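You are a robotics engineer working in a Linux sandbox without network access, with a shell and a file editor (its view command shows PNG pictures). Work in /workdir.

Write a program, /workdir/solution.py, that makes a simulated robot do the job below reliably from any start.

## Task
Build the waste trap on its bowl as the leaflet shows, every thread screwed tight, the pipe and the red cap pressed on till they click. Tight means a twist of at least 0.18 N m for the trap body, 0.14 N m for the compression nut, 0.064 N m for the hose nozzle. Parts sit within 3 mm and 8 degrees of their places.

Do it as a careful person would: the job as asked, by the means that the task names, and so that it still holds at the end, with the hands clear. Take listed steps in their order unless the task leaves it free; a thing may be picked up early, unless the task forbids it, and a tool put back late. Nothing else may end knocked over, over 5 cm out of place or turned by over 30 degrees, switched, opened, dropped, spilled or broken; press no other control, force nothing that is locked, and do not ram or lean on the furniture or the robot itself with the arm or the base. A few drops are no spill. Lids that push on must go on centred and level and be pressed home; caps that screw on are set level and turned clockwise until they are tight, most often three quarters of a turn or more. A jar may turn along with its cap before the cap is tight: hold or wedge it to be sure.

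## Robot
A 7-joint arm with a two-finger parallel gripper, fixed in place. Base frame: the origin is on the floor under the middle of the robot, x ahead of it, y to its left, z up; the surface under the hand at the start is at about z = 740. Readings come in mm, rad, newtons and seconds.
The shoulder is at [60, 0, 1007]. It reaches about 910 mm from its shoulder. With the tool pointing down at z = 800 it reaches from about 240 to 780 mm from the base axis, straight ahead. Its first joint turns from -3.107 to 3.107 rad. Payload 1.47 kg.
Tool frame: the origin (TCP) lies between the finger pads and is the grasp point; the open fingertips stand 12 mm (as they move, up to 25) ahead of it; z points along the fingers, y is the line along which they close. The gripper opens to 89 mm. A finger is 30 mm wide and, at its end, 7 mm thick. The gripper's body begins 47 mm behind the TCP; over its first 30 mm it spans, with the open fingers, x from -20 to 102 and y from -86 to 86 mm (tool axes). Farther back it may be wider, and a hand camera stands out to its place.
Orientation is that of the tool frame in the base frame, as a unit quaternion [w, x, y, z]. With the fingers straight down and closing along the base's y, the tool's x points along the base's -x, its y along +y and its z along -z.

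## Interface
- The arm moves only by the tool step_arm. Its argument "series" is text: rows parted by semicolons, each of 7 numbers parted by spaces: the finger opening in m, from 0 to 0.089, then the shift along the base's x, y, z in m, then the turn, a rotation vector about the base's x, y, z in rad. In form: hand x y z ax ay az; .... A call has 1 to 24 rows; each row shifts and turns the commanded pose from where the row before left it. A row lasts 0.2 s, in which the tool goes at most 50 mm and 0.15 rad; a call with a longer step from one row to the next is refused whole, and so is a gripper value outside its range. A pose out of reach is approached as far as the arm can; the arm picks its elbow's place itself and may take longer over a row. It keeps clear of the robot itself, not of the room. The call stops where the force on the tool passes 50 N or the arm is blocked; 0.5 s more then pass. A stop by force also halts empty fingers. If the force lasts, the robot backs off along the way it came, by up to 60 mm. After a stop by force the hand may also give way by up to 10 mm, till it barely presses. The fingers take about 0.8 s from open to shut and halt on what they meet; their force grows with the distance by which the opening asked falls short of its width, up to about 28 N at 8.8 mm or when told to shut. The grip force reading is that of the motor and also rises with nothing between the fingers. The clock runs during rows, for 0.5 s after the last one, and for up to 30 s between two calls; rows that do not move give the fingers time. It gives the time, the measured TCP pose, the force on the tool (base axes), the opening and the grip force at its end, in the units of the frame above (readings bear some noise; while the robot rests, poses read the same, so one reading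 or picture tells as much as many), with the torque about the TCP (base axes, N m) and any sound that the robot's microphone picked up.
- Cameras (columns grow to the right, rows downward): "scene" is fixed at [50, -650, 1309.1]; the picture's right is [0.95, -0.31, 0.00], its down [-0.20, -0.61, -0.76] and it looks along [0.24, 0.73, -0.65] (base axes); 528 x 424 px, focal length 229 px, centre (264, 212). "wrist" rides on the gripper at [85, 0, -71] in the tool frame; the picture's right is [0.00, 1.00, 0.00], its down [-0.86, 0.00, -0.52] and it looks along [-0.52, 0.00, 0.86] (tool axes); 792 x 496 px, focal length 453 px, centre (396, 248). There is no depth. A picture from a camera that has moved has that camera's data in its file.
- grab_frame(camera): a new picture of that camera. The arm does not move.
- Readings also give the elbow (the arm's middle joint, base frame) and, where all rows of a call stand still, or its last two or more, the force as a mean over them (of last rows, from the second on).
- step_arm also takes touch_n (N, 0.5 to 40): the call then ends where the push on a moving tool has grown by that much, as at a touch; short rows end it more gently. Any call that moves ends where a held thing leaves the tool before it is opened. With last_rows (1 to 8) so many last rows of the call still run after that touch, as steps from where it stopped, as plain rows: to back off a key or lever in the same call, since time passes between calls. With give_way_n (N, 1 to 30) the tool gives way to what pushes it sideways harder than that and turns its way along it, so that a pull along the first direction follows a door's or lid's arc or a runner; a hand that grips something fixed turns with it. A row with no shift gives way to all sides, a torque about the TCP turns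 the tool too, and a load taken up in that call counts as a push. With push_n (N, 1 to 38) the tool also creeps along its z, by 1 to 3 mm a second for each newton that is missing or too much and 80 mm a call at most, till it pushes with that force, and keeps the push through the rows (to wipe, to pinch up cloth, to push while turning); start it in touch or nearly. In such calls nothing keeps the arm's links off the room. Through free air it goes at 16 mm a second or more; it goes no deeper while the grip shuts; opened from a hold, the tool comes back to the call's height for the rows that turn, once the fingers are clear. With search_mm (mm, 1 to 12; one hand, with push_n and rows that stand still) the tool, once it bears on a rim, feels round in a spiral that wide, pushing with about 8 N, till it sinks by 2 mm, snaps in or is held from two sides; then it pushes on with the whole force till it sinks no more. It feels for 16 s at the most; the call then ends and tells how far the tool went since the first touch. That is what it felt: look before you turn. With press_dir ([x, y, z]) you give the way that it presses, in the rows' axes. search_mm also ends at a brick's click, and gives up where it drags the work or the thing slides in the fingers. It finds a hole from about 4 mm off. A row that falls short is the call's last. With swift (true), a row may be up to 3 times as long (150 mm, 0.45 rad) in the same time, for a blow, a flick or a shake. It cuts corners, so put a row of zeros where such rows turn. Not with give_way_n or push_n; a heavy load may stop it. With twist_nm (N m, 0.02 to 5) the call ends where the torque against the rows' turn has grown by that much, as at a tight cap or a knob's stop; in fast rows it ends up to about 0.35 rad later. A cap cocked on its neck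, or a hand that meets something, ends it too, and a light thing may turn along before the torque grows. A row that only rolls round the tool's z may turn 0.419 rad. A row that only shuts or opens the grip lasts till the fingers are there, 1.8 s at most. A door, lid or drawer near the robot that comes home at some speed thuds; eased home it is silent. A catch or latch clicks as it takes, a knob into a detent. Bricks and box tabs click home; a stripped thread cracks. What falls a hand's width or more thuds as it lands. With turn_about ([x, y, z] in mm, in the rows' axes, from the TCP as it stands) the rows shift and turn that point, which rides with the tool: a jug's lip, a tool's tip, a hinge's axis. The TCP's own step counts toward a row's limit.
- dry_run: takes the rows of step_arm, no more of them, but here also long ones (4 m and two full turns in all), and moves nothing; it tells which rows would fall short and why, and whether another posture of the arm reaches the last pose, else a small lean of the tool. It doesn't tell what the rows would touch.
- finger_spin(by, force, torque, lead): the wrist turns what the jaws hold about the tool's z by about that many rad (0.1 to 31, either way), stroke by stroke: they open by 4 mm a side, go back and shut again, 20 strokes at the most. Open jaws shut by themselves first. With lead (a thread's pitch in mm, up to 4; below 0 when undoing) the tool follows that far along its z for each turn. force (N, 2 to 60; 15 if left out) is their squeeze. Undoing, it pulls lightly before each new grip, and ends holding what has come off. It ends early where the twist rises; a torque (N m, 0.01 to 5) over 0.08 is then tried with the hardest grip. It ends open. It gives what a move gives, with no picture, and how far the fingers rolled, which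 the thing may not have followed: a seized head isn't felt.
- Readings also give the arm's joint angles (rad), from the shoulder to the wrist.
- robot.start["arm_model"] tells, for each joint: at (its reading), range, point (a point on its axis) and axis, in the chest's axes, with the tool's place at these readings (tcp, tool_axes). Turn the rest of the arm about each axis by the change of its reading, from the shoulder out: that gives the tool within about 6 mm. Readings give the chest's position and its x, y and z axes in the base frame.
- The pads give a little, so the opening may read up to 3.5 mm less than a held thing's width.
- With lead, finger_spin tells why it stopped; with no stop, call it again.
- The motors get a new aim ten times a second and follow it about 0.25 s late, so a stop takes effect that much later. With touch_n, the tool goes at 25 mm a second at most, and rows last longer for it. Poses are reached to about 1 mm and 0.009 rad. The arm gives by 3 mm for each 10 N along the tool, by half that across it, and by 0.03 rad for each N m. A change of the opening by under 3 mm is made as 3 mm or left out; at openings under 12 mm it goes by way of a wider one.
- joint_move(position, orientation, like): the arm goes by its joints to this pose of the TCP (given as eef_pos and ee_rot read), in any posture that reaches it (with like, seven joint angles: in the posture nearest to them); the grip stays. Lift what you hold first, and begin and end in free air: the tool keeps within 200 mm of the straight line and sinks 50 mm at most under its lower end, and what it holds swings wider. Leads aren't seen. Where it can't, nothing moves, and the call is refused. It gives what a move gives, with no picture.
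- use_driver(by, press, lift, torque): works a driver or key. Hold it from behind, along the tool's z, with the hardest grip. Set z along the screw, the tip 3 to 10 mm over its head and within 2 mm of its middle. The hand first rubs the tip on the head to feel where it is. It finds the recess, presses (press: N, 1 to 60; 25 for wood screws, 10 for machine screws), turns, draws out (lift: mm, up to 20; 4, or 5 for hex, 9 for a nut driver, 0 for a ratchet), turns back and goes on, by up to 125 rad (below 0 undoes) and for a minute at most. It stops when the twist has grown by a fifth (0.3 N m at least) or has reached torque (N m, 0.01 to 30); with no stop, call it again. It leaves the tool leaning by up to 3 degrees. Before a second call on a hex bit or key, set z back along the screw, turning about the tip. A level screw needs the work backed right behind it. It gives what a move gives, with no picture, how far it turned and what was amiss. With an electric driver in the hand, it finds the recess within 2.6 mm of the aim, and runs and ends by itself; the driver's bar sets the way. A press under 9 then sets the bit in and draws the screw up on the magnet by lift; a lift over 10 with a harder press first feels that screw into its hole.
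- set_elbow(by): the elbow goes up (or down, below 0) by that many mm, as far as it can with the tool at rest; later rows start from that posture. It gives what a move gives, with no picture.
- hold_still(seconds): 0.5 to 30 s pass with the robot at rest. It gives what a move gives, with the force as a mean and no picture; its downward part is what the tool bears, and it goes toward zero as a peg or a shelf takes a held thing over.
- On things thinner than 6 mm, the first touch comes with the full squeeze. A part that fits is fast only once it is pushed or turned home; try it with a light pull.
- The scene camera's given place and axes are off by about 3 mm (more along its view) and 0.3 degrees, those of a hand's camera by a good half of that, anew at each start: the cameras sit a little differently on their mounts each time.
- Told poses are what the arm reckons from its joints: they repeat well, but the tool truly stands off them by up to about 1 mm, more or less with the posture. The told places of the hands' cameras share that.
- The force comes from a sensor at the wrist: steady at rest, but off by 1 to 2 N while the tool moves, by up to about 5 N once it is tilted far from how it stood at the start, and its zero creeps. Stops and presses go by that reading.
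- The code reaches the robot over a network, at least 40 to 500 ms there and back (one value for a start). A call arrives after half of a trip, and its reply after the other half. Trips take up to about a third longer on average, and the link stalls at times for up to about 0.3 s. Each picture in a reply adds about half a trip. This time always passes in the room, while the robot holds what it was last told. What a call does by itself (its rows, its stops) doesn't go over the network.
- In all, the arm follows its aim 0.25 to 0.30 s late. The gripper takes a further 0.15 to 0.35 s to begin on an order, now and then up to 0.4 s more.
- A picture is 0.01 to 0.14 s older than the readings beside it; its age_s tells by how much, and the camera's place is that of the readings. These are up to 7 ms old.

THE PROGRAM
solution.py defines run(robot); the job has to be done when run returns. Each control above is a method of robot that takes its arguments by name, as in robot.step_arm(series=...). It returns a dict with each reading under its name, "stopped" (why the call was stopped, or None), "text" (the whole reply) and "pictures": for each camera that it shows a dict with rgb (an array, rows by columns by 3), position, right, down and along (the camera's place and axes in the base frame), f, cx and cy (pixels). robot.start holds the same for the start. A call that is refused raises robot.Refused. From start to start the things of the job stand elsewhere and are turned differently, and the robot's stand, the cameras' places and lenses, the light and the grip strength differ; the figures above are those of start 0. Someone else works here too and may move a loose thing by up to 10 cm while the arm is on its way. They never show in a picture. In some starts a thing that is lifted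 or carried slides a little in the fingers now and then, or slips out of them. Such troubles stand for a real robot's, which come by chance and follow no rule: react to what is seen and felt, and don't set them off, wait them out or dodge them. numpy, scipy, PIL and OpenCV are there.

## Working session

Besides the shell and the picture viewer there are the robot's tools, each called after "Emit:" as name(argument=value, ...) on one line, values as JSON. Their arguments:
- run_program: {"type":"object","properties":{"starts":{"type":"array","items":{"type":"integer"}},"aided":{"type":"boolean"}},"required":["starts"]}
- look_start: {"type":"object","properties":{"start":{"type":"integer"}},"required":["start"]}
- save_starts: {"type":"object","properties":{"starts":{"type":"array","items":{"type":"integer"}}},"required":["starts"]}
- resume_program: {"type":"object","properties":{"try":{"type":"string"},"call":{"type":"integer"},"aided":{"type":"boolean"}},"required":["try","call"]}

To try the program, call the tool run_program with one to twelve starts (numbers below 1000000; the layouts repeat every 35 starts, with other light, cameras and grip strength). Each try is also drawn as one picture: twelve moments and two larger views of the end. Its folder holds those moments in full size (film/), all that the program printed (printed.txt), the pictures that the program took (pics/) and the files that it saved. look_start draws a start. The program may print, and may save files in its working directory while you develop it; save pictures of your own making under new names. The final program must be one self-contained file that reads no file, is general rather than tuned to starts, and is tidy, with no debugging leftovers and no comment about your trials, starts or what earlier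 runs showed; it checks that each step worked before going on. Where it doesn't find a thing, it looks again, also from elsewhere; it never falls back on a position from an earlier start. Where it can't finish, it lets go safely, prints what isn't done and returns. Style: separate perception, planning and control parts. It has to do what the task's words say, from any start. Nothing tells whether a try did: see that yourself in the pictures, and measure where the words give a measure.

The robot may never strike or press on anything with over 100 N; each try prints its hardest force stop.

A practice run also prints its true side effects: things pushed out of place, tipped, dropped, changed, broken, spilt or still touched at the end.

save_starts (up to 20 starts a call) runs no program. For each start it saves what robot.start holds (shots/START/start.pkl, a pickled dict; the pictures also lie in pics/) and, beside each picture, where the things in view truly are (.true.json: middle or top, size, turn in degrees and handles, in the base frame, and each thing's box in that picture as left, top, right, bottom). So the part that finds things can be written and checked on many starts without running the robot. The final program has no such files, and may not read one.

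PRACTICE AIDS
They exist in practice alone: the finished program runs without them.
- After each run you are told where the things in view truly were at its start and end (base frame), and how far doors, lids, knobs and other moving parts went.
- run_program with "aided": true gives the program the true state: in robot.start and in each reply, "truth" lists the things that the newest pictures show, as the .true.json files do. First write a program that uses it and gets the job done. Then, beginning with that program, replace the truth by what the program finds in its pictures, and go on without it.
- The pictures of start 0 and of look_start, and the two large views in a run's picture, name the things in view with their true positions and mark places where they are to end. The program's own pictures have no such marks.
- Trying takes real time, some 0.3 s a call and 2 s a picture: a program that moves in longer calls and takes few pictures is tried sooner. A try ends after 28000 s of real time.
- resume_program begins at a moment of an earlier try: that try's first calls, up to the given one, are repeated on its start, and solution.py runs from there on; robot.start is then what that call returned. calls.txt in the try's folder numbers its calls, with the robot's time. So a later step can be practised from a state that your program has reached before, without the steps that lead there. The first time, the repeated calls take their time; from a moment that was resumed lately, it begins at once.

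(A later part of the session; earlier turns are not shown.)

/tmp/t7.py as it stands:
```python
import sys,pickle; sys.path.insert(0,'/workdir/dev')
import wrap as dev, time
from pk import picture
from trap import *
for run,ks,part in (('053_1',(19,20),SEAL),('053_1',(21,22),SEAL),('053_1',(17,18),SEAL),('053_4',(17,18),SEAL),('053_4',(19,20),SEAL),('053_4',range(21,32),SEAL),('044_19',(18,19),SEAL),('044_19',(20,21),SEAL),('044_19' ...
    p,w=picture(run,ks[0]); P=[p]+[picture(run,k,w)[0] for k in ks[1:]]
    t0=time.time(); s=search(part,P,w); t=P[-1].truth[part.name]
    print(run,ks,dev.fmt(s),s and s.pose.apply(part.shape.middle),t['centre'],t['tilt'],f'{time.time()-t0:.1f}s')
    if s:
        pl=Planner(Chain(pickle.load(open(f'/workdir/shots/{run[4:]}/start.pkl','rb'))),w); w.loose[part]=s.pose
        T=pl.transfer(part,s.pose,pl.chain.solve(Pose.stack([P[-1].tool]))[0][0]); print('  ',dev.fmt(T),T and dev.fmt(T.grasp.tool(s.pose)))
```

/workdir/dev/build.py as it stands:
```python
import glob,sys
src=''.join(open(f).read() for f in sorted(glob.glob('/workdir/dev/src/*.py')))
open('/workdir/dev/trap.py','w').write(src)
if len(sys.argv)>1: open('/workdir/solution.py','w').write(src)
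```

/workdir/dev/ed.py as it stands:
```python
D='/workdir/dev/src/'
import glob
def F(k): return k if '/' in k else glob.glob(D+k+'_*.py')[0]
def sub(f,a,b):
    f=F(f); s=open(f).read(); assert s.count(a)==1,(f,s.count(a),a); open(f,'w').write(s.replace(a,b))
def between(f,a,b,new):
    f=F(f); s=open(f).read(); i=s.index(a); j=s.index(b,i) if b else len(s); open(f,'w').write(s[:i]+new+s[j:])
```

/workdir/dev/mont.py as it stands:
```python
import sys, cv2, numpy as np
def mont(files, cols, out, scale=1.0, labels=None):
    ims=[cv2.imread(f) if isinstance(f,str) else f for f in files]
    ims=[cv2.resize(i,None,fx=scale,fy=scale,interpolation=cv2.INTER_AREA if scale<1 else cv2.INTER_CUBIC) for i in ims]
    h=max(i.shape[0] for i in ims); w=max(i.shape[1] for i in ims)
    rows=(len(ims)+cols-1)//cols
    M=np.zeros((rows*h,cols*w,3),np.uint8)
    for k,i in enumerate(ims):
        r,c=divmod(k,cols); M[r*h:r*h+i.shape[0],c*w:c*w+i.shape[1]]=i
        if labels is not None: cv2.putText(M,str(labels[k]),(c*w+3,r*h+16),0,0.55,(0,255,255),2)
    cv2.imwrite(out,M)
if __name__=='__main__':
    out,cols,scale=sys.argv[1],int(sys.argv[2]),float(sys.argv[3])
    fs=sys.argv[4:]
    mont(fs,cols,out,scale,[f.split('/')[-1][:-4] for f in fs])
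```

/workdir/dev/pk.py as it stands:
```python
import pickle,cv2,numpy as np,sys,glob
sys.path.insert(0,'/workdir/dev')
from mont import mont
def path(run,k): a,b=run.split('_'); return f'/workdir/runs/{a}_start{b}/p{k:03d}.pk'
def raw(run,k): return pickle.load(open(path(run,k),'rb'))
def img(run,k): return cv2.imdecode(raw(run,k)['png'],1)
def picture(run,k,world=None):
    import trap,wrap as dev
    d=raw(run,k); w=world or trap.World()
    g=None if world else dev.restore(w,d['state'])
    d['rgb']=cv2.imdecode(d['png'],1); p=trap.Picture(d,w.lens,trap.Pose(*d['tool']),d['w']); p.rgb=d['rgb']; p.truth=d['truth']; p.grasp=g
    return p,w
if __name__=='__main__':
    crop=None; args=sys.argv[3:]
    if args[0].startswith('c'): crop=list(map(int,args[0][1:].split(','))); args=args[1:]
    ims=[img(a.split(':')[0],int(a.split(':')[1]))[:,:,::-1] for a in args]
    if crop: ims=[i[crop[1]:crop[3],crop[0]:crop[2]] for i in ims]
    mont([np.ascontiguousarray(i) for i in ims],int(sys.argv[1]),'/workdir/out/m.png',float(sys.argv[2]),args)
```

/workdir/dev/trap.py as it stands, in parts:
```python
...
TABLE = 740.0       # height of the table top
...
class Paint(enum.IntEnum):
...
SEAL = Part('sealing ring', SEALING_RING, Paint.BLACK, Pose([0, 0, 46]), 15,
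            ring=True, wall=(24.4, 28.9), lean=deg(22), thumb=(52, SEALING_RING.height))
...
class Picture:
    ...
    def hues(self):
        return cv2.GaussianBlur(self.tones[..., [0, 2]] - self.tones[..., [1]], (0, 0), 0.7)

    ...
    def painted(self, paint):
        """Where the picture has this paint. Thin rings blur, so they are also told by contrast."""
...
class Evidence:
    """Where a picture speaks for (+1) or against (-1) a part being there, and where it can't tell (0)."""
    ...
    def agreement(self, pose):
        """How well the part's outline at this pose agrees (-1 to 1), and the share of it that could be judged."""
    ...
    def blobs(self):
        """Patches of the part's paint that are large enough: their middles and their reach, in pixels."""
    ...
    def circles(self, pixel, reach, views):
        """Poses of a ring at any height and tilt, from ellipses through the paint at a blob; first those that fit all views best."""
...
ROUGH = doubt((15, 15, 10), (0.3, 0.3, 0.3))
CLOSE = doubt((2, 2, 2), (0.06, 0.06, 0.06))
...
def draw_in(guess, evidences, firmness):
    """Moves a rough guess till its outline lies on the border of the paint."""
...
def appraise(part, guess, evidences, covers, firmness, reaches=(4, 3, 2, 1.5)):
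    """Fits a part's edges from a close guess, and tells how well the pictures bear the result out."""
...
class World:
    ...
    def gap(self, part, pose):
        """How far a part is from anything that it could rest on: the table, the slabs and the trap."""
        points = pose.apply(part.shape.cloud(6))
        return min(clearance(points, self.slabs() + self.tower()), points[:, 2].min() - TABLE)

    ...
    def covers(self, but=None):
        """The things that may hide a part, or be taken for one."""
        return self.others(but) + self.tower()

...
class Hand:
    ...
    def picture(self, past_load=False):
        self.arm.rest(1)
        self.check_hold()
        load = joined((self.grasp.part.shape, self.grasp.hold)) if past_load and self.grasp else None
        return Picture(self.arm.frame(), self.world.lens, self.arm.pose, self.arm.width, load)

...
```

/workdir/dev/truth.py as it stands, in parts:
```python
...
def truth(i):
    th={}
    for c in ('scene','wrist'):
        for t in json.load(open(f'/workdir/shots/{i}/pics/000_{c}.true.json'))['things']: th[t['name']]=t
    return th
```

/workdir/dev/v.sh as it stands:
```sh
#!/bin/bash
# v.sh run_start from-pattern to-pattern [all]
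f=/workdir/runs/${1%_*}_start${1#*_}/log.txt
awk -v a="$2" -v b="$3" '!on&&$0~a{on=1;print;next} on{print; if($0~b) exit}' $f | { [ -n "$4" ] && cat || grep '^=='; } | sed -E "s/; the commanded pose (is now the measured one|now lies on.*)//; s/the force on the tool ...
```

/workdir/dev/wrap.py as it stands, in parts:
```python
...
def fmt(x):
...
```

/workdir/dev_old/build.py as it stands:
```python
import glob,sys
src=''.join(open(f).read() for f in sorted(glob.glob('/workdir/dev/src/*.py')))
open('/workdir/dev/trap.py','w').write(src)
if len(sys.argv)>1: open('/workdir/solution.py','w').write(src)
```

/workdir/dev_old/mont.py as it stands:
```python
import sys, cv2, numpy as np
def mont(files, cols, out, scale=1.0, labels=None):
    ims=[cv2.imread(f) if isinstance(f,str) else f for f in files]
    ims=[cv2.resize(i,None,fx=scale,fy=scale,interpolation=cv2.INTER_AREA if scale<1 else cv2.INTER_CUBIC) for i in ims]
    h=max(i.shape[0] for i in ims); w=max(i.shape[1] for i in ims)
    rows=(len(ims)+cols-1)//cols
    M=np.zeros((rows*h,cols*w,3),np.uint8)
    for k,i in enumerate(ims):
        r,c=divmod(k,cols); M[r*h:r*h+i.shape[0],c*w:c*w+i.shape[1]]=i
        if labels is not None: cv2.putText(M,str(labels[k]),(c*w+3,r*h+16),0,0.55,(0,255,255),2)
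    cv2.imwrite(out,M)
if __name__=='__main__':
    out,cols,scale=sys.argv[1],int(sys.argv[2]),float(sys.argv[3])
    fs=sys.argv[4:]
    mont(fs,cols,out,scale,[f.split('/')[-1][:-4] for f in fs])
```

```bash
cd /workdir; cat > /tmp/t8.py <<'E'
import sys,pickle; sys.path.insert(0,'/workdir/dev')
import wrap as dev, time
from pk import picture
from mont import mont
from trap import *
ims=[]
for run,ks,part in (('053_1',(19,20),SEAL),('053_1',(21,22),SEAL),('053_4',(17,18),SEAL),('053_4',(19,20),SEAL)):
    p,w=picture(run,ks[0]); P=[p]+[picture(run,k,w)[0] for k in ks[1:]]
    E=[Evidence(p,part,w) for p in P]; t=P[-1].truth[part.name];print(run,t['centre'],t['tilt'])
    for e in E:
        for b in e.blobs():
            for g in e.circles(*b,E)[:2]:
                d=draw_in(g,E,ROUGH); s=appraise(part,d,E,w.covers(part),CLOSE)
                print('  ',b[0].round(),b[1],dev.fmt(g),dev.fmt(d),dev.fmt(s),[np.round(x.agreement(s.pose),2).tolist() for x in E],round(w.gap(part,s.pose),1))
E
python3 /tmp/t8.py
```

```text
053_1 [443.0, 405.0, 777.0] 59
   [370. 214.] 62.5 <[441.2 406.1 776.9] t59.6 y9.1> <[440.2 405.8 777.8] t60.2 y16.8> S(<[440.6 405.8 777.4] t59.4 y16.1> o0.48 s0.41 m0.69) [[0.3100000023841858, 0.7799999713897705], [0.6499999761581421, 0.7900000214576721]] 0.1
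   [328. 178.] 39.0 <[422.2 388.2 732.7] t67.0 y-14.3> <[422.4 388.7 735.3] t67.5 y-9.0> S(<[421.9 388.7 735.3] t64.1 y-5.4> o0.07 s0.31 m0.08) [[0.12999999523162842, 0.699999988079071], [-0.019999999552965164, 0.4699999988079071]] -30.2
   [328. 178.] 39.0 <[422.7 388.9 732.6] t50.3 y-12.7> <[424.6 388.4 732. ] t49.0 y-7.9> S(<[424.3 387.8 732.2] t48.7 y-7.3> o0.10 s0.18 m0.03) [[0.14000000059604645, 0.6399999856948853], [0.03999999910593033, 0.46000000834465027]] -28.8
   [398. 208.] 41.0 <[440.7 405.1 776.5] t59.1 y10.0> <[440.4 405.2 777. ] t59.8 y3.3> S(<[440.7 405.5 777. ] t59.1 y3.0> o0.47 s0.40 m0.65) [[0.3100000023841858, 0.7799999713897705], [0.6100000143051147, 0.800000011920929]] -0.1
   [398. 208.] 41.0 <[441.6 404.6 773.3] t75.3 y32.2> <[440.2 403.7 771.1] t72.4 y26.9> S(<[440.  403.1 771. ] t72.2 y26.6> o0.27 s0.30 m0.27) [[0.10999999940395355, 0.6800000071525574], [0.4099999964237213, 0.7699999809265137]] -6.0
   [464. 320.] 177.5 <[443.7 400.3 764.7] t77.3 y36.2> <[441.5 402.3 769.1] t73.9 y15.6> S(<[441.3 401.8 768.9] t74.0 y15.9> o0.44 s0.29 m0.43) [[0.25999999046325684, 0.6399999856948853], [0.5799999833106995, 0.7900000214576721]] -5.9
053_1 [443.0, 405.0, 777.0] 59
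   [398. 205.] 22.5 <[440.  405.5 779.6] t60.6 y13.0> <[437.2 405.6 778. ] t68.4 y16.9> S(<[437.8 406.  777.5] t66.6 y14.8> o0.35 s0.42 m0.54) [[0.49000000953674316, 0.7900000214576721], [0.2199999988079071, 0.8799999952316284]] -0.6
   [398. 205.] 22.5 <[438.8 405.9 781.2] t75.6 y33.3> <[437.1 405.7 778. ] t68.3 y14.2> S(<[437.8 406.  777.6] t66.6 y12.4> o0.35 s0.42 m0.54) [[0.5, 0.7900000214576721], [0.2199999988079071, 0.8899999856948853]] -0.4
053_4 [285.0, 354.0, 775.0] 51
   [380. 200.] 42.5 <[284.9 356.5 773.4] t51.9 y8.4> <[283.9 356.2 773.5] t51.6 y7.8> S(<[284.1 355.9 773.7] t51.1 y8.0> o0.48 s0.44 m0.76) [[0.3700000047683716, 0.800000011920929], [0.6000000238418579, 0.7699999809265137]] -0.1
   [394. 194.] 55.5 <[284.7 357.  774.9] t50.7 y7.0> <[283.9 356.2 773.6] t51.7 y7.9> S(<[284.1 355.9 773.7] t51.0 y8.1> o0.48 s0.44 m0.76) [[0.3700000047683716, 0.800000011920929], [0.6000000238418579, 0.7699999809265137]] -0.1
   [394. 194.] 55.5 <[285.1 361.2 782.8] t52.8 y8.6> <[284.  356.  773.2] t51.7 y5.4> S(<[284.1 355.8 773.6] t51.0 y5.4> o0.48 s0.45 m0.77) [[0.3700000047683716, 0.800000011920929], [0.6000000238418579, 0.7699999809265137]] 0.1
   [502. 268.] 179.0 <[294.5 347.  751.8] t68.5 y16.4> <[288.3 349.7 760.2] t66.0 y11.3> S(<[288.6 349.6 759.6] t65.9 y11.7> o0.33 s0.29 m0.32) [[0.07000000029802322, 0.8700000047683716], [0.6100000143051147, 0.800000011920929]] -6.4
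053_4 [285.0, 354.0, 775.0] 51
   [390. 198.] 26.5 <[284.5 355.3 774.4] t50.9 y6.6> <[283.  357.7 777.9] t52.3 y3.9> S(<[282.9 356.9 776.6] t51.4 y4.0> o0.41 s0.50 m0.75) [[0.3199999928474426, 0.8600000143051147], [0.5099999904632568, 0.800000011920929]] -1.1
```

```bash
cd /workdir; cat > /tmp/t10.py <<'E'
import sys,pickle; sys.path.insert(0,'/workdir/dev')
import wrap as dev, time
from pk import picture
from mont import mont
from trap import *
ims=[]
for run,k in (('053_1',19),('053_4',17),('053_4',19),('044_19',18)):
    self,w=picture(run,k)
    width = np.ones((int(12 * self.f / (self.camera.p[2] - TABLE)) | 1,) * 2, np.uint8)
    light = self.tones.max(-1)
    dip, dark = cv2.morphologyEx(light, cv2.MORPH_BLACKHAT, width), light < np.percentile(light[self.free], 60) - 0.45
    old=self.painted(Paint.BLACK)
    red=cv2.morphologyEx(self.hues[...,0].astype(np.float32)+0.5*self.hues[...,1], cv2.MORPH_TOPHAT, width)
    new=old|(dip>0.2)&dark&(self.paints==Paint.GREEN)&(red>0.08)
    c=(slice(110,300),slice(290,500))
    g=lambda a: np.dstack([np.clip(a*255,0,255).astype(np.uint8)[c]]*3)
    ims+=[self.rgb[c].copy(),g(dip*1.5),g(red*4),g(old*1.),g(new*1.)]
mont(ims,5,'/workdir/out/m.png',1.5,list('abcdefghijklmnopqrstuvw'))
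E
python3 /tmp/t10.py
```

```text
(no output)
```

View /workdir/out/m.png

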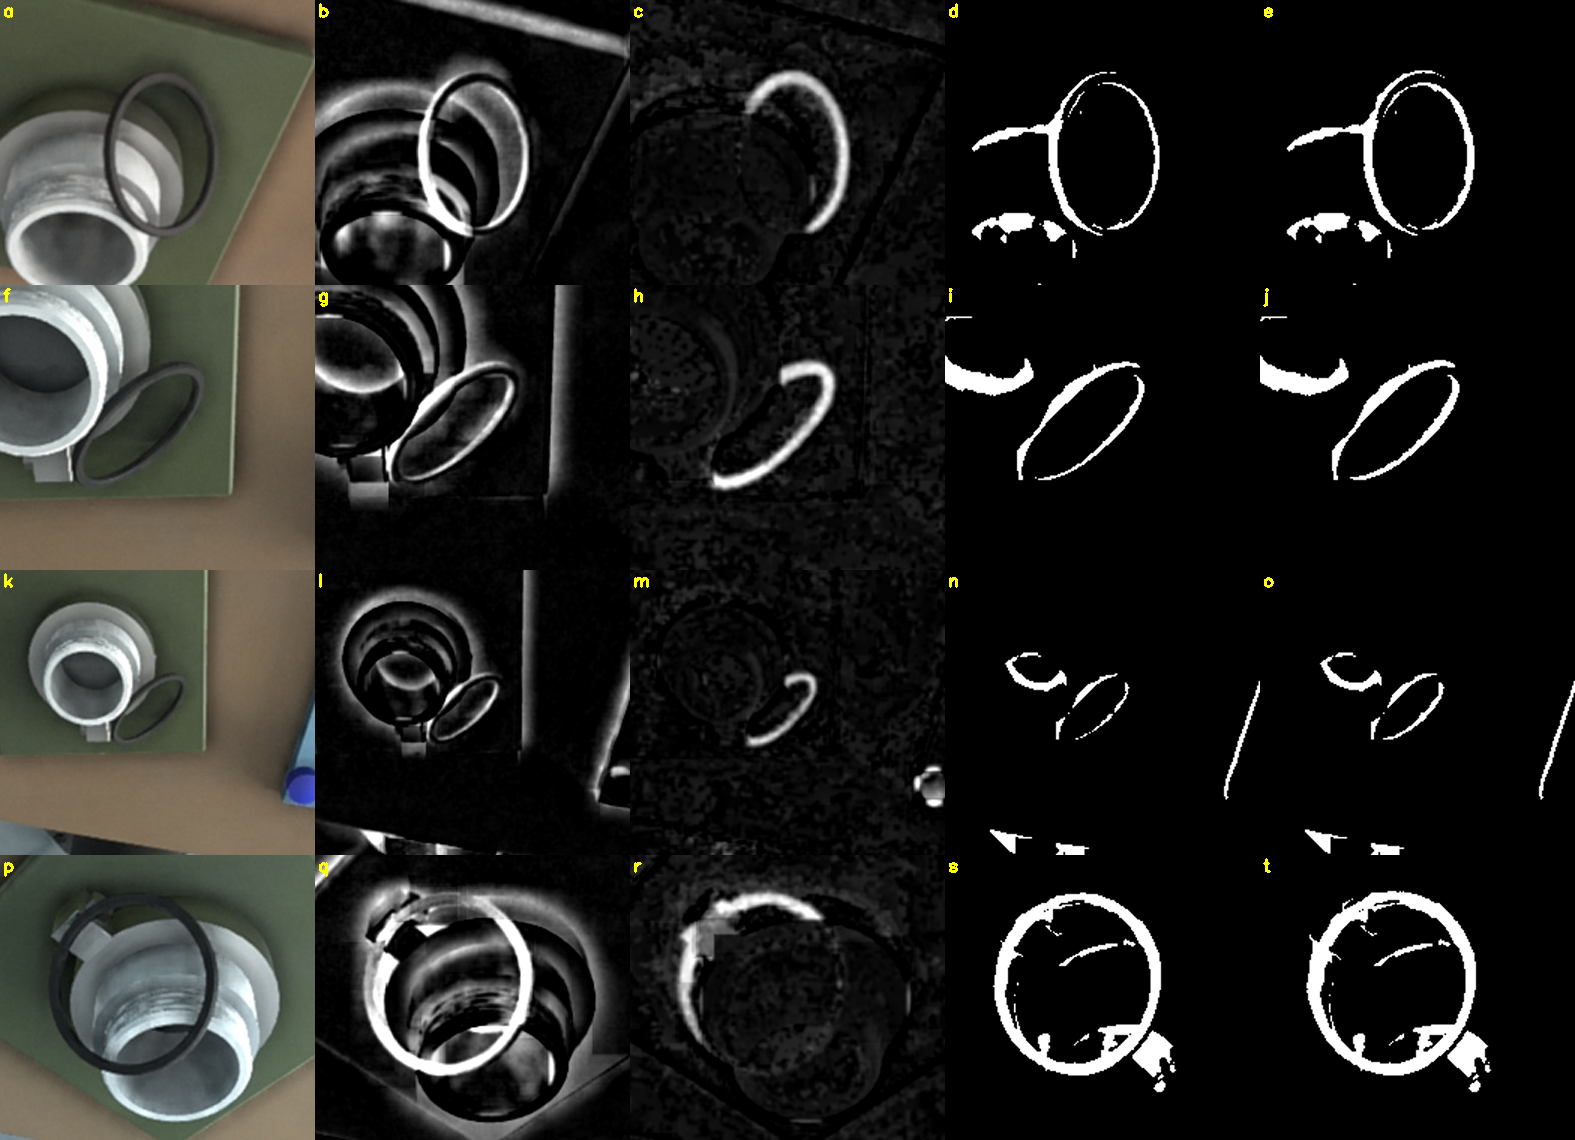

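```bash
cd /workdir; cat > /tmp/e1.py <<'E'
import sys; sys.path.insert(0,'/workdir/dev')
from ed import *
between('20','        if paint == Paint.BLUE:\n            blue','    def project','''        hues, light = (self.hues - self.lens.cast).astype(np.float32), self.tones.max(-1)
        if paint == Paint.BLUE:
            blue = hues[..., 1] - hues[..., 0]
            return (self.paints == paint) | (blue > 0.15) & (cv2.morphologyEx(blue, cv2.MORPH_TOPHAT, width) > 0.25)
        dip, dark = cv2.morphologyEx(light, cv2.MORPH_BLACKHAT, width), light < np.percentile(light[self.free], 60) - 0.45
        off_green = cv2.morphologyEx(hues[..., 0] + hues[..., 1] / 2, cv2.MORPH_TOPHAT, width) > 0.1
        return ((dip > 0.2) | off_green) & dark & (self.paints == Paint.GREY) | (dip > 0.6) & (self.paints == Paint.WOOD)

''')
E
python3 /tmp/e1.py; python3 dev/build.py; python3 /tmp/t7.py
```

```text
053_1 (19, 20) S(<[441.  405.1 776.6] t58.9 y17.1> o0.63 s0.43 m0.87) [442.7 404.7 777.5] [443.0, 405.0, 777.0] 59 1.2s
   T(G(w10/15 <[-0.  23.1 29.4] t169.0 y165.3>) rest None) <[455.4 372.7 788.5] t120.1 y170.2>
053_1 (21, 22) S(<[440.4 404.8 778.2] t59.7 y16.9> o0.60 s0.50 m0.96) [442.2 404.4 779.1] [443.0, 405.0, 777.0] 59 0.9s
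   T(G(w10/15 <[-0.  23.1 29.4] t169.0 y165.3>) rest None) <[454.7 372.3 789.9] t119.4 y169.4>
053_1 (17, 18) S(<[440.9 404.9 775.6] t58.8 y13.9> o0.63 s0.40 m0.81) [442.6 404.5 776.6] [443.0, 405.0, 777.0] 59 1.4s
   T(G(w10/15 <[ 0.  23.1 29.4] t169.0 y165.3>) rest None) <[454.5 372.5 788.2] t120.6 y166.7>
053_4 (17, 18) S(<[284.2 355.7 773.4] t50.7 y7.8> o0.58 s0.46 m0.89) [284.9 354.3 774.7] [285.0, 354.0, 775.0] 51 0.9s
   T(G(w10/15 <[-0.  23.6 25.6] t180.0 y120.0>) rest None) <[270.6 326.5 786.8] t129.3 y125.5>
053_4 (19, 20) S(<[284.2 356.  774.5] t51.3 y10.6> o0.56 s0.57 m1.02) [284.9 354.5 775.7] [285.0, 354.0, 775.0] 51 1.4s
   T(G(w10/15 <[  0.  -23.6  25.6] t180.0 y90.0>) rest None) <[314.  341.5 785.3] t128.7 y85.8>
053_4 range(21, 32) S(<[284.3 355.9 774.4] t50.8 y9.1> o0.61 s0.58 m1.10) [285.  354.4 775.7] [285.0, 354.0, 775.0] 51 3.6s
   T(G(w10/15 <[ 0.  23.6 25.6] t180.0 y120.0>) rest None) <[271.1 326.3 787.3] t129.2 y128.1>
044_19 (18, 19) S(<[516.7 163.  788.5] t44.4 y-12.3> o0.62 s0.46 m0.91) [517.7 164.1 789.9] [517.0, 164.0, 788.0] 46 1.9s
   T(G(w10/15 <[-0.  23.6 25.6] t180.0 y30.0>) rest None) <[516.3 195.7 800.6] t135.6 y19.0>
044_19 (20, 21) S(<[515.9 163.  788.1] t45.5 y-8.1> o0.57 s0.55 m1.07) [516.9 164.  789.5] [517.0, 164.0, 788.0] 46 1.8s
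   T(G(w10/15 <[-0.  23.6 25.6] t180.0 y30.0>) rest None) <[514.2 195.2 801.2] t134.5 y25.3>
044_19 (46, 47) S(<[516.5 162.9 788.2] t44.2 y-12.7> o0.60 s0.48 m0.94) [517.6 163.9 789.6] [517.0, 164.0, 788.0] 46 1.5s
   T(G(w10/15 <[ 0.  23.6 25.6] t180.0 y30.0>) rest None) <[516.4 195.6 800.3] t135.8 y18.4>
044_24 (75, 76) S(<[538.6 338.7 752.3] t0.0 y-6.0> o0.84 s0.78 m1.56) [538.6 338.7 754.3] [538.0, 340.0, 754.0] 0 0.9s
   T(G(w12/18 <[ 0.  16.2 25.7] t180.0 y45.0>) rest None) <[528.3 351.3 778. ] t180.0 y39.0>
044_24 (71, 72) S(<[555.  175.7 766.3] t0.0 y-1.0> o0.90 s0.76 m1.45) [555.  175.7 768.3] [555.0, 177.0, 768.0] 0 0.9s
   T(G(w46/60 <[ 0.   0.  23.2] t180.0 y15.0>) rest None) <[555.  175.7 789.5] t180.0 y14.0>
```

```bash
cd /workdir; cat runs/053_start7/printed.txt | head -30; grep -n "refused" runs/053_start7/log.txt | head; W=230 dev/v.sh 053_7 "======== hose" "END" | head -60
```

```text
sealing ring: it has left the fingers
compression nut: it has left the fingers
compression nut: it does not come to lie as it should
inlet pipe: a move was refused (it found no way there; nothing moved)
hose nozzle: it has left the fingers
hose nozzle: a move was refused (it found no way there; nothing moved)
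hose nozzle: a move was refused (it found no way there; nothing moved)
hose nozzle: a move was refused (it found no way there; nothing moved)
hose nozzle: a move was refused (it found no way there; nothing moved)
hose nozzle: a move was refused (it found no way there; nothing moved)
hose nozzle: a move was refused (it found no way there; nothing moved)
hose nozzle: a move was refused (it found no way there; nothing moved)
hose nozzle: a move was refused (it found no way there; nothing moved)
hose nozzle: a move was refused (it found no way there; nothing moved)
Not done: hose nozzle, red cap, flat washer.
622:==   hover SETBACK a move was refused (it found no way there; nothing moved)
623:== set_on SETBACK a move was refused (it found no way there; nothing moved)
859:== find_loose SETBACK a move was refused (it found no way there; nothing moved)
864:== find_loose SETBACK a move was refused (it found no way there; nothing moved)
869:== find_loose SETBACK a move was refused (it found no way there; nothing moved)
874:== find_loose SETBACK a move was refused (it found no way there; nothing moved)
879:== find_loose SETBACK a move was refused (it found no way there; nothing moved)
884:== find_loose SETBACK a move was refused (it found no way there; nothing moved)
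889:== find_loose SETBACK a move was refused (it found no way there; nothing moved)
894:== find_loose SETBACK a move was refused (it found no way there; nothing moved)
= ======== hose nozzle call 567 cpu 156
= find_loose(hose nozzle) #567 t=1199
= search(hose nozzle [pic93 pic94]) -> S(<[491.6 127.8 752.8] t0.0 y-7.5> o0.95 s0.58 m1.55) mid[491.6 127.8 769.8] true@0:[492.0, 128.0, 769.0] t0 y147.0 z[752.0, 786.0]
= find_loose -> <[491.6 127.8 752.8] t0.0 y-7.5> 
= transfer() -> T(G(w29/43 <[0. -0. 27.] t180.0 y24.0>) rest None) 
= pick(G(w29/43 <[0. -0. 27.] t180.0 y24.0>)) #576 t=1216
= recheck(hose nozzle pic95) -> <[492.4 128.3 753.3] t0.0 y-7.5> mid[492.4 128.3 770.3] true@0:[492.0, 128.0, 769.0] t0 y147.0 z[752.0, 786.0]
= close_on() -> None 
= read_hold() -> <[-0. -0.3 26.5] t179.6 y24.1> true@0:[491.0, 128.0, 794.0] t0 y147.0 z[777.0, 811.0]
= set_on() #586 t=1234
= hover() #586 t=1234
= carry() -> True 
= read_hold() -> <[0. -0.4 26.7] t179.6 y24.1> true@0:[417.0, 382.0, 939.0] t0 y171.0 z[922.0, 956.0]
= track_stand() -> True <[361. 349.4 740.5] t0.0 y-150.3>true@0:[361.0, 349.0, 770.0] t0 y-150.0 z[740.0, 801.0]
= INJECT
= HEARD ['heard: thud'] #591
= hover SETBACK it has left the fingers
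= set_on SETBACK it has left the fingers
= recover() #593 t=1260
= inspect(hose nozzle) #595 t=1262
= track_stand() -> True <[360.6 349.7 740.4] t0.0 y-150.5>true@0:[361.0, 349.0, 770.0] t0 y-150.0 z[740.0, 801.0]
= read_on_trap() -> None true@0:[325.0, 425.0, 753.0] t106 y-104.0 z[729.0, 776.0]
= find_loose(hose nozzle) #602 t=1274
= search(hose nozzle [pic100 pic101]) -> S(<[309.4 422. 758.9] t107.0 y-112.7> o0.90 s0.54 m1.17) mid[325.4 425. 754. ] true@0:[325.0, 425.0, 753.0] t106 y-104.0 z[729.0, 776.0]
= search(hose nozzle [pic102 pic103]) -> S(<[309.5 421.7 758.7] t105.8 y-113.6> o0.90 s0.54 m1.17) mid[325.6 424.9 754.1] true@0:[325.0, 425.0, 753.0] t106 y-104.0 z[729.0, 776.0]
= find_loose -> <[309.5 421.7 758.7] t105.8 y-113.6> 
= transfer() -> T(G(w29/43 <[2.6 -0. 22.3] t80.0 y-138.6>) rest <[216.9 574. 768.2] t100.0 y58.6>) 
= pick(G(w29/43 <[2.6 -0. 22.3] t80.0 y-138.6>)) #621 t=1301
= recheck(hose nozzle pic104) -> <[310.1 422.3 759.3] t105.7 y-113.2> mid[326.1 425.6 754.8] true@0:[325.0, 425.0, 753.0] t106 y-104.0 z[729.0, 776.0]
= close_on() -> None 
= read_hold() -> <[3.1 -0.3 23.8] t80.6 y-145.4> true@0:[326.0, 424.0, 778.0] t106 y-103.0 z[754.0, 801.0]
= put_down(<[216.9 574. 768.2] t100.0 y58.6>) #631 t=1321
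= carry() -> True 
= read_hold() -> <[3.5 -0.1 24.2] t80.8 y-145.2> true@0:[220.0, 558.0, 794.0] t100 y85.0 z[776.0, 812.0]
= touch_down() -> -8.85 
= find_loose(hose nozzle) #640 t=1347
= search(hose nozzle [pic107 pic108]) -> S(<[213.3 572.1 770.1] t104.2 y70.4> o0.96 s0.62 m1.31) mid[217.3 556.1 765.9] true@0:[217.0, 556.0, 764.0] t105 y57.0 z[743.0, 786.0]
= find_loose -> <[213.3 572.1 770.1] t104.2 y70.4> 
= transfer() -> T(G(w29/43 <[-10.6 0. 24.2] t110.0 y-25.5>) rest <[219.8 557.5 752. ] t0.0 y-10.7>) 
= pick(G(w29/43 <[-10.6 0. 24.2] t110.0 y-25.5>)) #649 t=1360
= recheck(hose nozzle pic109) -> <[213.9 571.2 770.3] t104.7 y71.1> mid[217.7 555.2 766. ] true@0:[217.0, 556.0, 764.0] t105 y57.0 z[743.0, 786.0]
= close_on() -> None 
= read_hold() -> <[-10.4 -0.2 24.7] t109.5 y-28.0> true@0:[217.0, 556.0, 789.0] t105 y57.0 z[768.0, 811.0]
= put_down(<[219.8 557.5 752. ] t0.0 y-10.7>) #659 t=1378
= carry() -> True 
= read_hold() -> <[-10.2 -0.1 25.1] t109.5 y-27.8> true@0:[221.0, 556.0, 797.0] t1 y-5.0 z[780.0, 814.0]
= touch_down() -> -3.86 
= find_loose(hose nozzle) #668 t=1401
= find_loose SETBACK a move was refused (it found no way there; nothing moved)
= recover() #669 t=1402
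= find_loose(hose nozzle) #671 t=1406
= find_loose SETBACK a move was refused (it found no way there; nothing moved)
= recover() #671 t=1406
= find_loose(hose nozzle) #673 t=1409
= find_loose SETBACK a move was refused (it found no way there; nothing moved)
= recover() #673 t=1409
= find_loose(hose nozzle) #675 t=1412
= find_loose SETBACK a move was refused (it found no way there; nothing moved)
= recover() #675 t=1412
= find_loose(hose nozzle) #677 t=1415
```

```bash
cd /workdir; sed -n 600,640p runs/053_start7/log.txt | cut -c1-220; sed -n 845,866p runs/053_start7/log.txt | cut -c1-220;  grep -n -i "refus\|joint_move" runs/053_start7/calls.txt | tail -14 | cut -c1-400; ls runs/053_start7 | grep -v '^p[0-9]'
```

```text
#471 step_1  p=[525.8 168.3 926.5] tl=8.9 j7=-1.16 F=[0.  0.2 1.2] T=[-0.05, 0.03, 0.0] w=88.4/89 ff=0.0 
==   search(inlet pipe [pic77 pic78]) -> S(<[570.6 200.4 772.1] t83.8 y-54.2> o0.98 s0.57 m1.18) mid[549.1 153.7 772.2] true@0:[549.0, 154.0, 771.0] t84 y126.0 z[729.0, 812.0] cpu3
== find_loose -> <[570.6 200.4 772.1] t83.8 y-54.2> 
== transfer() -> T(G(w55/69 <[41.5  0.  85. ] t150.0 y113.1>) rest None) 
== pick(G(w55/69 <[41.5  0.  85. ] t150.0 y113.1>)) #472 t=1004
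#473 step_1  p=[525.8 168.3 926.5] tl=8.9 j7=-1.16 F=[0.  0.3 1.1] T=[-0.06, 0.02, 0.0] w=68.5/69 ff=0.0 
#474 joint  p=[526.1 167.9 945.1] tl=9.0 j7=-1.16 F=[-0.5  0.2  1.7] T=[-0.04, -0.03, 0.0] w=68.5/69 ff=0.2 
#475 joint  p=[458.2 126.6 952.4] tl=55.0 j7=0.04 F=[1.2 0.  2.6] T=[-0.19, 0.39, 0.05] w=68.5/69 ff=0.0 
#476 joint  p=[458.8 126.6 816.8] tl=54.9 j7=-0.37 F=[1.8 0.1 3.2] T=[-0.23, 0.49, 0.08] w=68.5/69 ff=0.1 
#477 step_1  p=[458.9 126.6 816.9] tl=54.9 j7=-0.37 F=[1.8 0.2 3.2] T=[-0.24, 0.49, 0.06] w=68.5/69 ff=0.0 
==   recheck(inlet pipe pic79) -> <[570.8 199.9 772. ] t84.1 y-54.4> mid[549.1 153.3 771.9] true@0:[549.0, 154.0, 771.0] t84 y126.0 z[729.0, 812.0]
#479 step_9 {'touch_n': 6} p=[487.4 141.3 793.3] tl=55.2 j7=-0.36 F=[ 1.3 -0.1  3.1] T=[-0.21, 0.43, 0.08] w=68.5/69 ff=0.0 
#480 step_6 {'touch_n': 4} p=[495.2 144.8 787.4] tl=55.2 j7=-0.36 F=[ 1.3 -0.2  3.1] T=[-0.21, 0.44, 0.08] w=68.5/69 ff=0.0 
#481 step_1  p=[495.3 145.1 787.6] tl=55.2 j7=-0.36 F=[ 1.2 -0.1  3.1] T=[-0.21, 0.42, 0.06] w=54.8/0 ff=27.9 
==   close_on() -> None 
#482 step_7  p=[495.2 145.7 813.1] tl=55.2 j7=-0.34 F=[ 1.3 -0.2  2.4] T=[-0.19, 0.45, 0.07] w=54.8/0 ff=27.5 
#483 step_1  p=[495.3 145.8 812.9] tl=55.3 j7=-0.34 F=[ 1.4 -0.2  2.4] T=[-0.19, 0.45, 0.07] w=54.8/0 ff=27.9 
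==   read_hold() -> <[41.5 -0.3 85.3] t149.9 y112.7> true@0:[549.0, 154.0, 796.0] t84 y126.0 z[754.0, 837.0]
== set_on() #484 t=1027
==   hover() #484 t=1027
==     carry() -> False 
#485 joint  p=[495.1 144.7 955. ] tl=55.3 j7=0.08 F=[ 1.6 -0.1  2.4] T=[-0.19, 0.47, 0.08] w=54.8/0 ff=27.3 
==   hover SETBACK a move was refused (it found no way there; nothing moved)
== set_on SETBACK a move was refused (it found no way there; nothing moved)
== recover() #485 t=1031
==   put_down(<[641.9 -34.1 779.3] t90.0 y-89.9>) #485 t=1031
#486 step_13 {'touch_n': 8} p=[547.8 -34.2 816.2] tl=59.7 j7=0.09 F=[ 1.6 -0.2  1.5] T=[-0.02, 0.4, -0.01] w=54.8/0 ff=27.8 
==     carry() -> True 
#487 step_1  p=[547.9 -34.2 816.3] tl=59.7 j7=0.09 F=[ 1.6 -0.2  1.6] T=[-0.03, 0.4, 0.0] w=54.8/0 ff=27.6 
==     read_hold() -> <[41.5 -0.1 85.3] t149.9 y112.7> true@0:[597.0, -56.0, 798.0] t90 y90.0 z[750.0, 845.0]
#489 step_6 {'touch_n': 4} p=[548.2 -33.5 800.9] tl=59.7 j7=0.09 F=[ 1.6 -0.2  1.7] T=[-0.02, 0.42, 0.0] w=54.8/0 ff=27.7 
#490 step_24 {'touch_n': 2} p=[548.2 -33.  787.1] tl=59.7 j7=0.09 F=[1.4 0.1 3.2] T=[-0.07, 0.42, 0.02] w=54.8/0 ff=27.5 ['stopped in row 17: the force on the tool changed by as much as was ask']
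==     touch_down() -> -9.04 
#491 step_1  p=[548.2 -33.  787.1] tl=59.7 j7=0.09 F=[ 1.5 -0.1  2.6] T=[-0.03, 0.44, 0.0] w=69.2/69 ff=0.0 
#492 step_3  p=[537.3 -33.4 792.9] tl=59.7 j7=0.09 F=[ 1.8 -0.4  2.8] T=[-0.02, 0.49, 0.03] w=69.2/69 ff=0.0 
#493 step_2  p=[504.2 -33.2 811.6] tl=59.7 j7=0.07 F=[ 1.4 -0.3  2.4] T=[-0.02, 0.41, 0.01] w=69.2/69 ff=0.0 
== find_loose(inlet pipe) #493 t=1056
#494 step_1  p=[504.5 -33.2 811.5] tl=59.7 j7=0.07 F=[ 1.5 -0.3  2.4] T=[-0.02, 0.43, 0.0] w=88.8/89 ff=0.1 
#495 joint  p=[504.5 -32.4 938.7] tl=59.7 j7=0.03 F=[ 1.7 -0.2  2.1] T=[-0.04, 0.39, -0.01] w=88.8/89 ff=0.2 
#496 joint  p=[647.9 -86.  897.3] tl=25.0 j7=-0.01 F=[ 0.  -0.1  1.2] T=[0.0, 0.08, 0.0] w=88.8/89 ff=0.1 
#497 joint  p=[647.  -61.2 934.5] tl=11.1 j7=-0.02 F=[0.  1.3 0.8] T=[-0.16, -0.02, 0.04] w=88.8/89 ff=0.0 
== put_down(<[219.8 557.5 752. ] t0.0 y-10.7>) #659 t=1378
#660 step_24 {'touch_n': 8} p=[207.1 566.4 808. ] tl=33.4 j7=1.95 F=[0.4 0.  0.2] T=[0.0, 0.08, -0.03] w=28.1/0 ff=27.8 
#661 step_14 {'touch_n': 8} p=[201.3 563.3 799.3] tl=70.4 j7=2.31 F=[2.1 0.4 1.5] T=[0.0, 0.33, -0.19] w=28.1/0 ff=27.8 
==   carry() -> True 
#662 step_1  p=[201.3 563.5 799.5] tl=70.3 j7=2.31 F=[2.1 0.5 1.6] T=[0.01, 0.34, -0.19] w=28.1/0 ff=27.9 
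==   read_hold() -> <[-10.2  -0.1  25.1] t109.5 y-27.8> true@0:[221.0, 556.0, 797.0] t1 y-5.0 z[780.0, 814.0]
#664 step_6 {'touch_n': 4} p=[201.  564.1 784.5] tl=70.3 j7=2.32 F=[ 2.3 -0.1  1.3] T=[0.02, 0.3, -0.13] w=28.1/0 ff=27.8 
#665 step_24 {'touch_n': 2} p=[201.1 564.5 776.1] tl=70.2 j7=2.33 F=[2.3 0.1 1.5] T=[0.02, 0.3, -0.16] w=28.1/0 ff=27.7 ['stopped in row 11: the force on the tool changed by as much as was ask']
==   touch_down() -> -3.86 
#666 step_1  p=[200.9 564.5 776.2] tl=70.2 j7=2.33 F=[2.1 0.1 1.6] T=[0.04, 0.36, -0.12] w=42.5/43 ff=0.1 
#667 step_3  p=[189.8 568.6 780.3] tl=70.2 j7=2.31 F=[2.3 0.  1.3] T=[0.01, 0.3, -0.14] w=42.5/43 ff=0.1 
#668 step_2  p=[156.5 580.9 793.1] tl=70.3 j7=2.28 F=[1.9 0.2 1.3] T=[0.0, 0.27, -0.15] w=42.5/43 ff=0.0 
== find_loose(hose nozzle) #668 t=1401
#669 step_1  p=[156.9 580.7 792.9] tl=70.5 j7=2.28 F=[2.  0.2 1.3] T=[0.0, 0.26, -0.15] w=88.8/89 ff=0.0 
== find_loose SETBACK a move was refused (it found no way there; nothing moved)
== recover() #669 t=1402
#670 step_4  p=[146.2 584.7 796.7] tl=70.5 j7=2.26 F=[ 2.1 -0.1  1.2] T=[0.01, 0.26, -0.12] w=88.8/89 ff=0.1 
#671 step_2  p=[121.5 593.3 806.6] tl=70.3 j7=2.23 F=[ 2.2 -0.2  1.6] T=[0.02, 0.32, -0.13] w=88.8/89 ff=0.0 
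== find_loose(hose nozzle) #671 t=1406
== find_loose SETBACK a move was refused (it found no way there; nothing moved)
== recover() #671 t=1406
#672 step_4  p=[111.5 598.4 810.5] tl=70.3 j7=2.19 F=[2.2 0.  1.5] T=[0.02, 0.31, -0.14] w=88.8/89 ff=0.1 
608:608 1284.3 s joint_move
609:609 1285.7 s joint_move
612:612 1290.8 s joint_move
613:613 1292.7 s joint_move
614:614 1293.9 s joint_move
617:617 1296.7 s joint_move
618:618 1299.1 s joint_move
619:619 1300.3 s joint_move
623:623 1309.5 s joint_move
642:642 1353.3 s joint_move
645:645 1355.9 s joint_move
646:646 1357.8 s joint_move
647:647 1359.1 s joint_move
651:651 1366.8 s joint_move
calls.txt
ck0.pk
ck1.pk
ck2.pk
ck3.pk
ck4.pk
ck5.pk
film
film.png
log.txt
pics
printed.txt
solution.py
```

```bash
cd /workdir; cat runs/053_start10/printed.txt | head -30;  W=230 dev/v.sh 053_10 "======== flat" "END" | head -48
```

```text
sealing ring: it has left the fingers
sealing ring: there is no way to grip it
sealing ring: it has left the fingers
compression nut: it has left the fingers
hose nozzle: it has left the fingers
red cap: it has left the fingers
red cap: the fingers missed it
flat washer: it has left the fingers
flat washer: there is no clear way
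there is no clear way
flat washer: there is no clear way
there is no clear way
flat washer: there is no clear way
there is no clear way
flat washer: there is no clear way
there is no clear way
flat washer: there is no clear way
there is no clear way
flat washer: there is no clear way
there is no clear way
flat washer: there is no clear way
there is no clear way
flat washer: there is no clear way
there is no clear way
flat washer: there is no clear way
ABORT
= ======== flat washer call 831 cpu 189
= find_loose(flat washer) #831 t=1555
= survey() #831 t=1555
= read_layout([pic138 pic139 pic140 pic141 ..] 88.8) -> True cpu4
= search(flat washer [pic138 pic139 pic140 pic141 ..]) -> S(<[405.7 -283. 767.5] t0.6 y-13.5> o0.75 s0.63 m1.11) mid[405.6 -283. 769.5] true@0:[405.0, -283.0, 768.0] t0 y-89.0 z[766.0, 770.0]
= search(flat washer [pic149 pic150]) -> S(<[405.1 -283.4 766. ] t0.0 y-12.7> o0.89 s0.72 m1.39) mid[405.1 -283.4 768. ] true@0:[405.0, -283.0, 768.0] t0 y-89.0 z[766.0, 770.0]
= find_loose -> <[405.1 -283.4 766. ] t0.0 y-12.7> 
= transfer() -> T(G(w46/60 <[0. 0. 23.2] t180.0 y-30.0>) rest None) 
= pick(G(w46/60 <[0. 0. 23.2] t180.0 y-30.0>)) #873 t=1608
= recheck(flat washer pic151) -> <[405.2 -283.1 765.9] t0.0 y-12.7> mid[405.2 -283.1 767.9] true@0:[405.0, -283.0, 768.0] t0 y-89.0 z[766.0, 770.0]
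= close_on() -> None 
= read_hold() -> <[0.4 0.1 21.1] t179.8 y-29.8> true@0:[405.0, -282.0, 794.0] t1 y-89.0 z[791.0, 796.0]
= set_on() #883 t=1623
= hover() #883 t=1623
= carry() -> True 
= read_hold() -> <[0.3 0. 21.4] t179.8 y-29.8> true@0:[480.0, 98.0, 943.0] t1 y-31.0 z[940.0, 945.0]
= track_stand() -> True <[482.2 99.2 740.5] t0.0 y-74.3>true@0:[482.0, 99.0, 770.0] t0 y-74.0 z[740.0, 801.0]
= INJECT
= HEARD ['heard: thud'] #888
= hover SETBACK it has left the fingers
= set_on SETBACK it has left the fingers
= recover() #890 t=1652
= find_loose(flat washer) #892 t=1654
= search(flat washer [pic154 pic155]) -> S(<[430.1 58.3 751.8] t0.0 y-2.2> o0.84 s0.63 m1.24) mid[430.1 58.3 753.8] true@0:[430.0, 59.0, 754.0] t180 y-81.0 z[752.0, 756.0]
= find_loose -> <[430.1 58.3 751.8] t0.0 y-2.2> 
= transfer() -> None 
= shove(flat washer) #902 t=1666
= shove(flat washer <[430.1 58.3 751.8] t0.0 y-2.2> [-0. -0.3 -0. 2.6 0.3 0.8 0.7]) -> [<[432.6 54.6 780.3] t165.0 y-150.0> [-42.5 -73.6 0. ]] 
= find_loose(flat washer) #912 t=1691
= search(flat washer [pic156 pic157]) -> S(<[424.4 51. 752.1] t0.0 y-0.3> o0.88 s0.63 m1.26) mid[424.4 51. 754.1] true@0:[424.0, 51.0, 754.0] t180 y-73.0 z[752.0, 756.0]
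= search(flat washer [pic158 pic159]) -> S(<[424.5 50.9 752. ] t0.0 y0.8> o0.86 s0.61 m1.23) mid[424.5 50.9 754. ] true@0:[424.0, 51.0, 754.0] t180 y-73.0 z[752.0, 756.0]
= find_loose -> <[424.5 50.9 752. ] t0.0 y0.8> 
= transfer() -> T(G(w12/18 <[0. 15.2 29.8] t158.0 y73.9>) rest None) 
= pick(G(w12/18 <[0. 15.2 29.8] t158.0 y73.9>)) #929 t=1710
= recheck(flat washer pic160) -> <[424.2 51.1 752.3] t0.0 y0.8> mid[424.2 51.1 754.3] true@0:[424.0, 51.0, 754.0] t180 y-73.0 z[752.0, 756.0]
= close_on() -> None 
= read_hold() -> <[0.1 15.4 27.6] t157.4 y73.8> true@0:[423.0, 51.0, 778.0] t179 y-73.0 z[776.0, 780.0]
= set_on() #941 t=1731
= hover() #941 t=1731
= carry() -> False 
= hover SETBACK there is no clear way
= set_on SETBACK there is no clear way
= recover() #941 t=1731
= put_down(<[540.8 324.3 752. ] t0.0 y-55.0>) #941 t=1731
= carry() -> False 
= put_down SETBACK there is no clear way
= set_on() #941 t=1731
= hover() #941 t=1731
```

```bash
cd /workdir; cat runs/053_start26/printed.txt | head -30;  W=230 dev/v.sh 053_26 "======== flat" "END" | head -70
```

```text
sealing ring: it has left the fingers
sealing ring: it has left the fingers
compression washer: it has left the fingers
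compression nut: it has left the fingers
hose nozzle: it has left the fingers
red cap: it has left the fingers
flat washer: it has left the fingers
flat washer: it does not go on
flat washer: it does not go on
flat washer: it does not go on
flat washer: it does not go on
flat washer: it does not go on
flat washer: it does not go on
flat washer: it does not go on
flat washer: it does not go on
flat washer: it does not go on
Not done: flat washer.
= ======== flat washer call 876 cpu 184
= find_loose(flat washer) #876 t=2042
= survey() #876 t=2042
= read_layout([pic143 pic144 pic145 pic146 ..] 88.7) -> True cpu4
= search(flat washer [pic143 pic144 pic145 pic146 ..]) -> S(<[528.1 216.5 766.3] t0.0 y0.7> o0.85 s0.60 m1.24) mid[528.1 216.5 768.3] true@0:[529.0, 217.0, 768.0] t0 y-42.0 z[766.0, 770.0]
= search(flat washer [pic154 pic155]) -> S(<[528.5 216.6 766.1] t0.0 y-1.6> o0.87 s0.69 m1.34) mid[528.5 216.6 768.1] true@0:[529.0, 217.0, 768.0] t0 y-42.0 z[766.0, 770.0]
= find_loose -> <[528.5 216.6 766.1] t0.0 y-1.6> 
= transfer() -> T(G(w46/60 <[0. -0. 23.2] t180.0 y30.0>) rest None) 
= pick(G(w46/60 <[0. -0. 23.2] t180.0 y30.0>)) #919 t=2113
= recheck(flat washer pic156) -> <[528.9 216.6 765.6] t0.0 y-1.6> mid[528.9 216.6 767.6] true@0:[529.0, 217.0, 768.0] t0 y-42.0 z[766.0, 770.0]
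= close_on() -> None 
= read_hold() -> <[0.3 -0.3 22.8] t179.6 y30.1> true@0:[528.0, 217.0, 793.0] t1 y-43.0 z[790.0, 795.0]
= set_on() #929 t=2131
= hover() #929 t=2131
= carry() -> True 
= read_hold() -> <[-0.1 -0.4 22.9] t179.8 y30.6> true@0:[285.0, 470.0, 944.0] t1 y-5.0 z[942.0, 946.0]
= track_stand() -> True <[285. 470.9 740.1] t0.0 y-68.2>true@0:[285.0, 471.0, 770.0] t0 y-68.0 z[740.0, 801.0]
= INJECT
= HEARD ['heard: thud'] #935
= hover SETBACK it has left the fingers
= set_on SETBACK it has left the fingers
= recover() #937 t=2166
= inspect(flat washer) #939 t=2170
= track_stand() -> True <[284.9 470.7 739.6] t0.0 y-68.1>true@0:[285.0, 471.0, 770.0] t0 y-68.0 z[740.0, 801.0]
= read_on_trap() -> None true@0:[280.0, 403.0, 754.0] t0 y-65.0 z[752.0, 756.0]
= find_loose(flat washer) #946 t=2179
= search(flat washer [pic161 pic162]) -> S(<[280.1 402.7 752.7] t0.0 y0.9> o0.78 s0.64 m1.19) mid[280.1 402.7 754.7] true@0:[280.0, 403.0, 754.0] t0 y-65.0 z[752.0, 756.0]
= find_loose -> <[280.1 402.7 752.7] t0.0 y0.9> 
= transfer() -> T(G(w12/18 <[0. -15.2 29.8] t158.0 y42.8>) rest None) 
= pick(G(w12/18 <[0. -15.2 29.8] t158.0 y42.8>)) #955 t=2194
= recheck(flat washer pic163) -> <[280.2 403.3 752.5] t0.0 y0.9> mid[280.2 403.3 754.5] true@0:[280.0, 403.0, 754.0] t0 y-65.0 z[752.0, 756.0]
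= close_on() -> None 
= read_hold() -> <[0.1 -15.2 28.2] t156.8 y42.3> true@0:[305.0, 360.0, 783.0] t1 y-66.0 z[780.0, 785.0]
= set_on() #967 t=2221
= hover() #967 t=2221
= carry() -> True 
= read_hold() -> <[0.4 -15.7 28.2] t157.1 y42.4> true@0:[285.0, 471.0, 944.0] t1 y-31.0 z[942.0, 946.0]
= track_stand() -> True <[284.8 471.2 739.9] t0.0 y-67.9>true@0:[285.0, 471.0, 770.0] t0 y-68.0 z[740.0, 801.0]
= hover -> <[284.8 471.2 909.9] t0.0 y36.1> 
= touch_down() -> 5.11 
= hover() #973 t=2242
= carry() -> True 
= read_hold() -> <[0.2 -15.5 27.9] t156.9 y42.4> true@0:[285.0, 472.0, 944.0] t1 y-31.0 z[942.0, 946.0]
= track_stand() -> True <[284.9 471.1 740.1] t0.0 y-67.9>true@0:[285.0, 471.0, 770.0] t0 y-68.0 z[740.0, 801.0]
= hover -> <[284.9 471.1 910.1] t0.0 y36.1> 
= touch_down() -> 5.33 
= hover() #979 t=2252
= carry() -> True 
= read_hold() -> <[0.4 -15.7 28.3] t156.9 y42.4> true@0:[285.0, 471.0, 944.0] t1 y-30.0 z[942.0, 946.0]
= track_stand() -> True <[284.8 471.1 740.2] t0.0 y-67.9>true@0:[285.0, 471.0, 770.0] t0 y-68.0 z[740.0, 801.0]
= hover -> <[284.9 471.1 910.2] t0.0 y36.1> 
= touch_down() -> 4.74 
= set_on SETBACK it does not go on
= recover() #985 t=2262
= put_down(<[458.2 334.2 752. ] t0.0 y15.3>) #985 t=2262
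= carry() -> True 
= read_hold() -> <[0.4 -15.5 28.3] t156.3 y42.2> true@0:[459.0, 334.0, 784.0] t1 y-51.0 z[782.0, 787.0]
= touch_down() -> -2.56 
= set_on() #996 t=2296
= hover() #996 t=2296
= carry() -> True 
= read_hold() -> <[0.4 -15.3 28.4] t156.2 y42.3> true@0:[285.0, 471.0, 944.0] t1 y-31.0 z[942.0, 947.0]
= track_stand() -> True <[285. 471.2 739.9] t0.0 y-68.0>true@0:[285.0, 471.0, 770.0] t0 y-68.0 z[740.0, 801.0]
= hover -> <[285. 471.2 909.9] t0.0 y36.1> 
= touch_down() -> 4.94 
= hover() #1002 t=2320
= carry() -> True 
= read_hold() -> <[0.4 -15.6 28.3] t156.1 y42.2> true@0:[285.0, 471.0, 944.0] t1 y-31.0 z[942.0, 947.0]
= track_stand() -> True <[284.9 471.2 739.9] t0.0 y-68.0>true@0:[285.0, 471.0, 770.0] t0 y-68.0 z[740.0, 801.0]
= hover -> <[284.9 471.2 909.9] t0.0 y36.1> 
```

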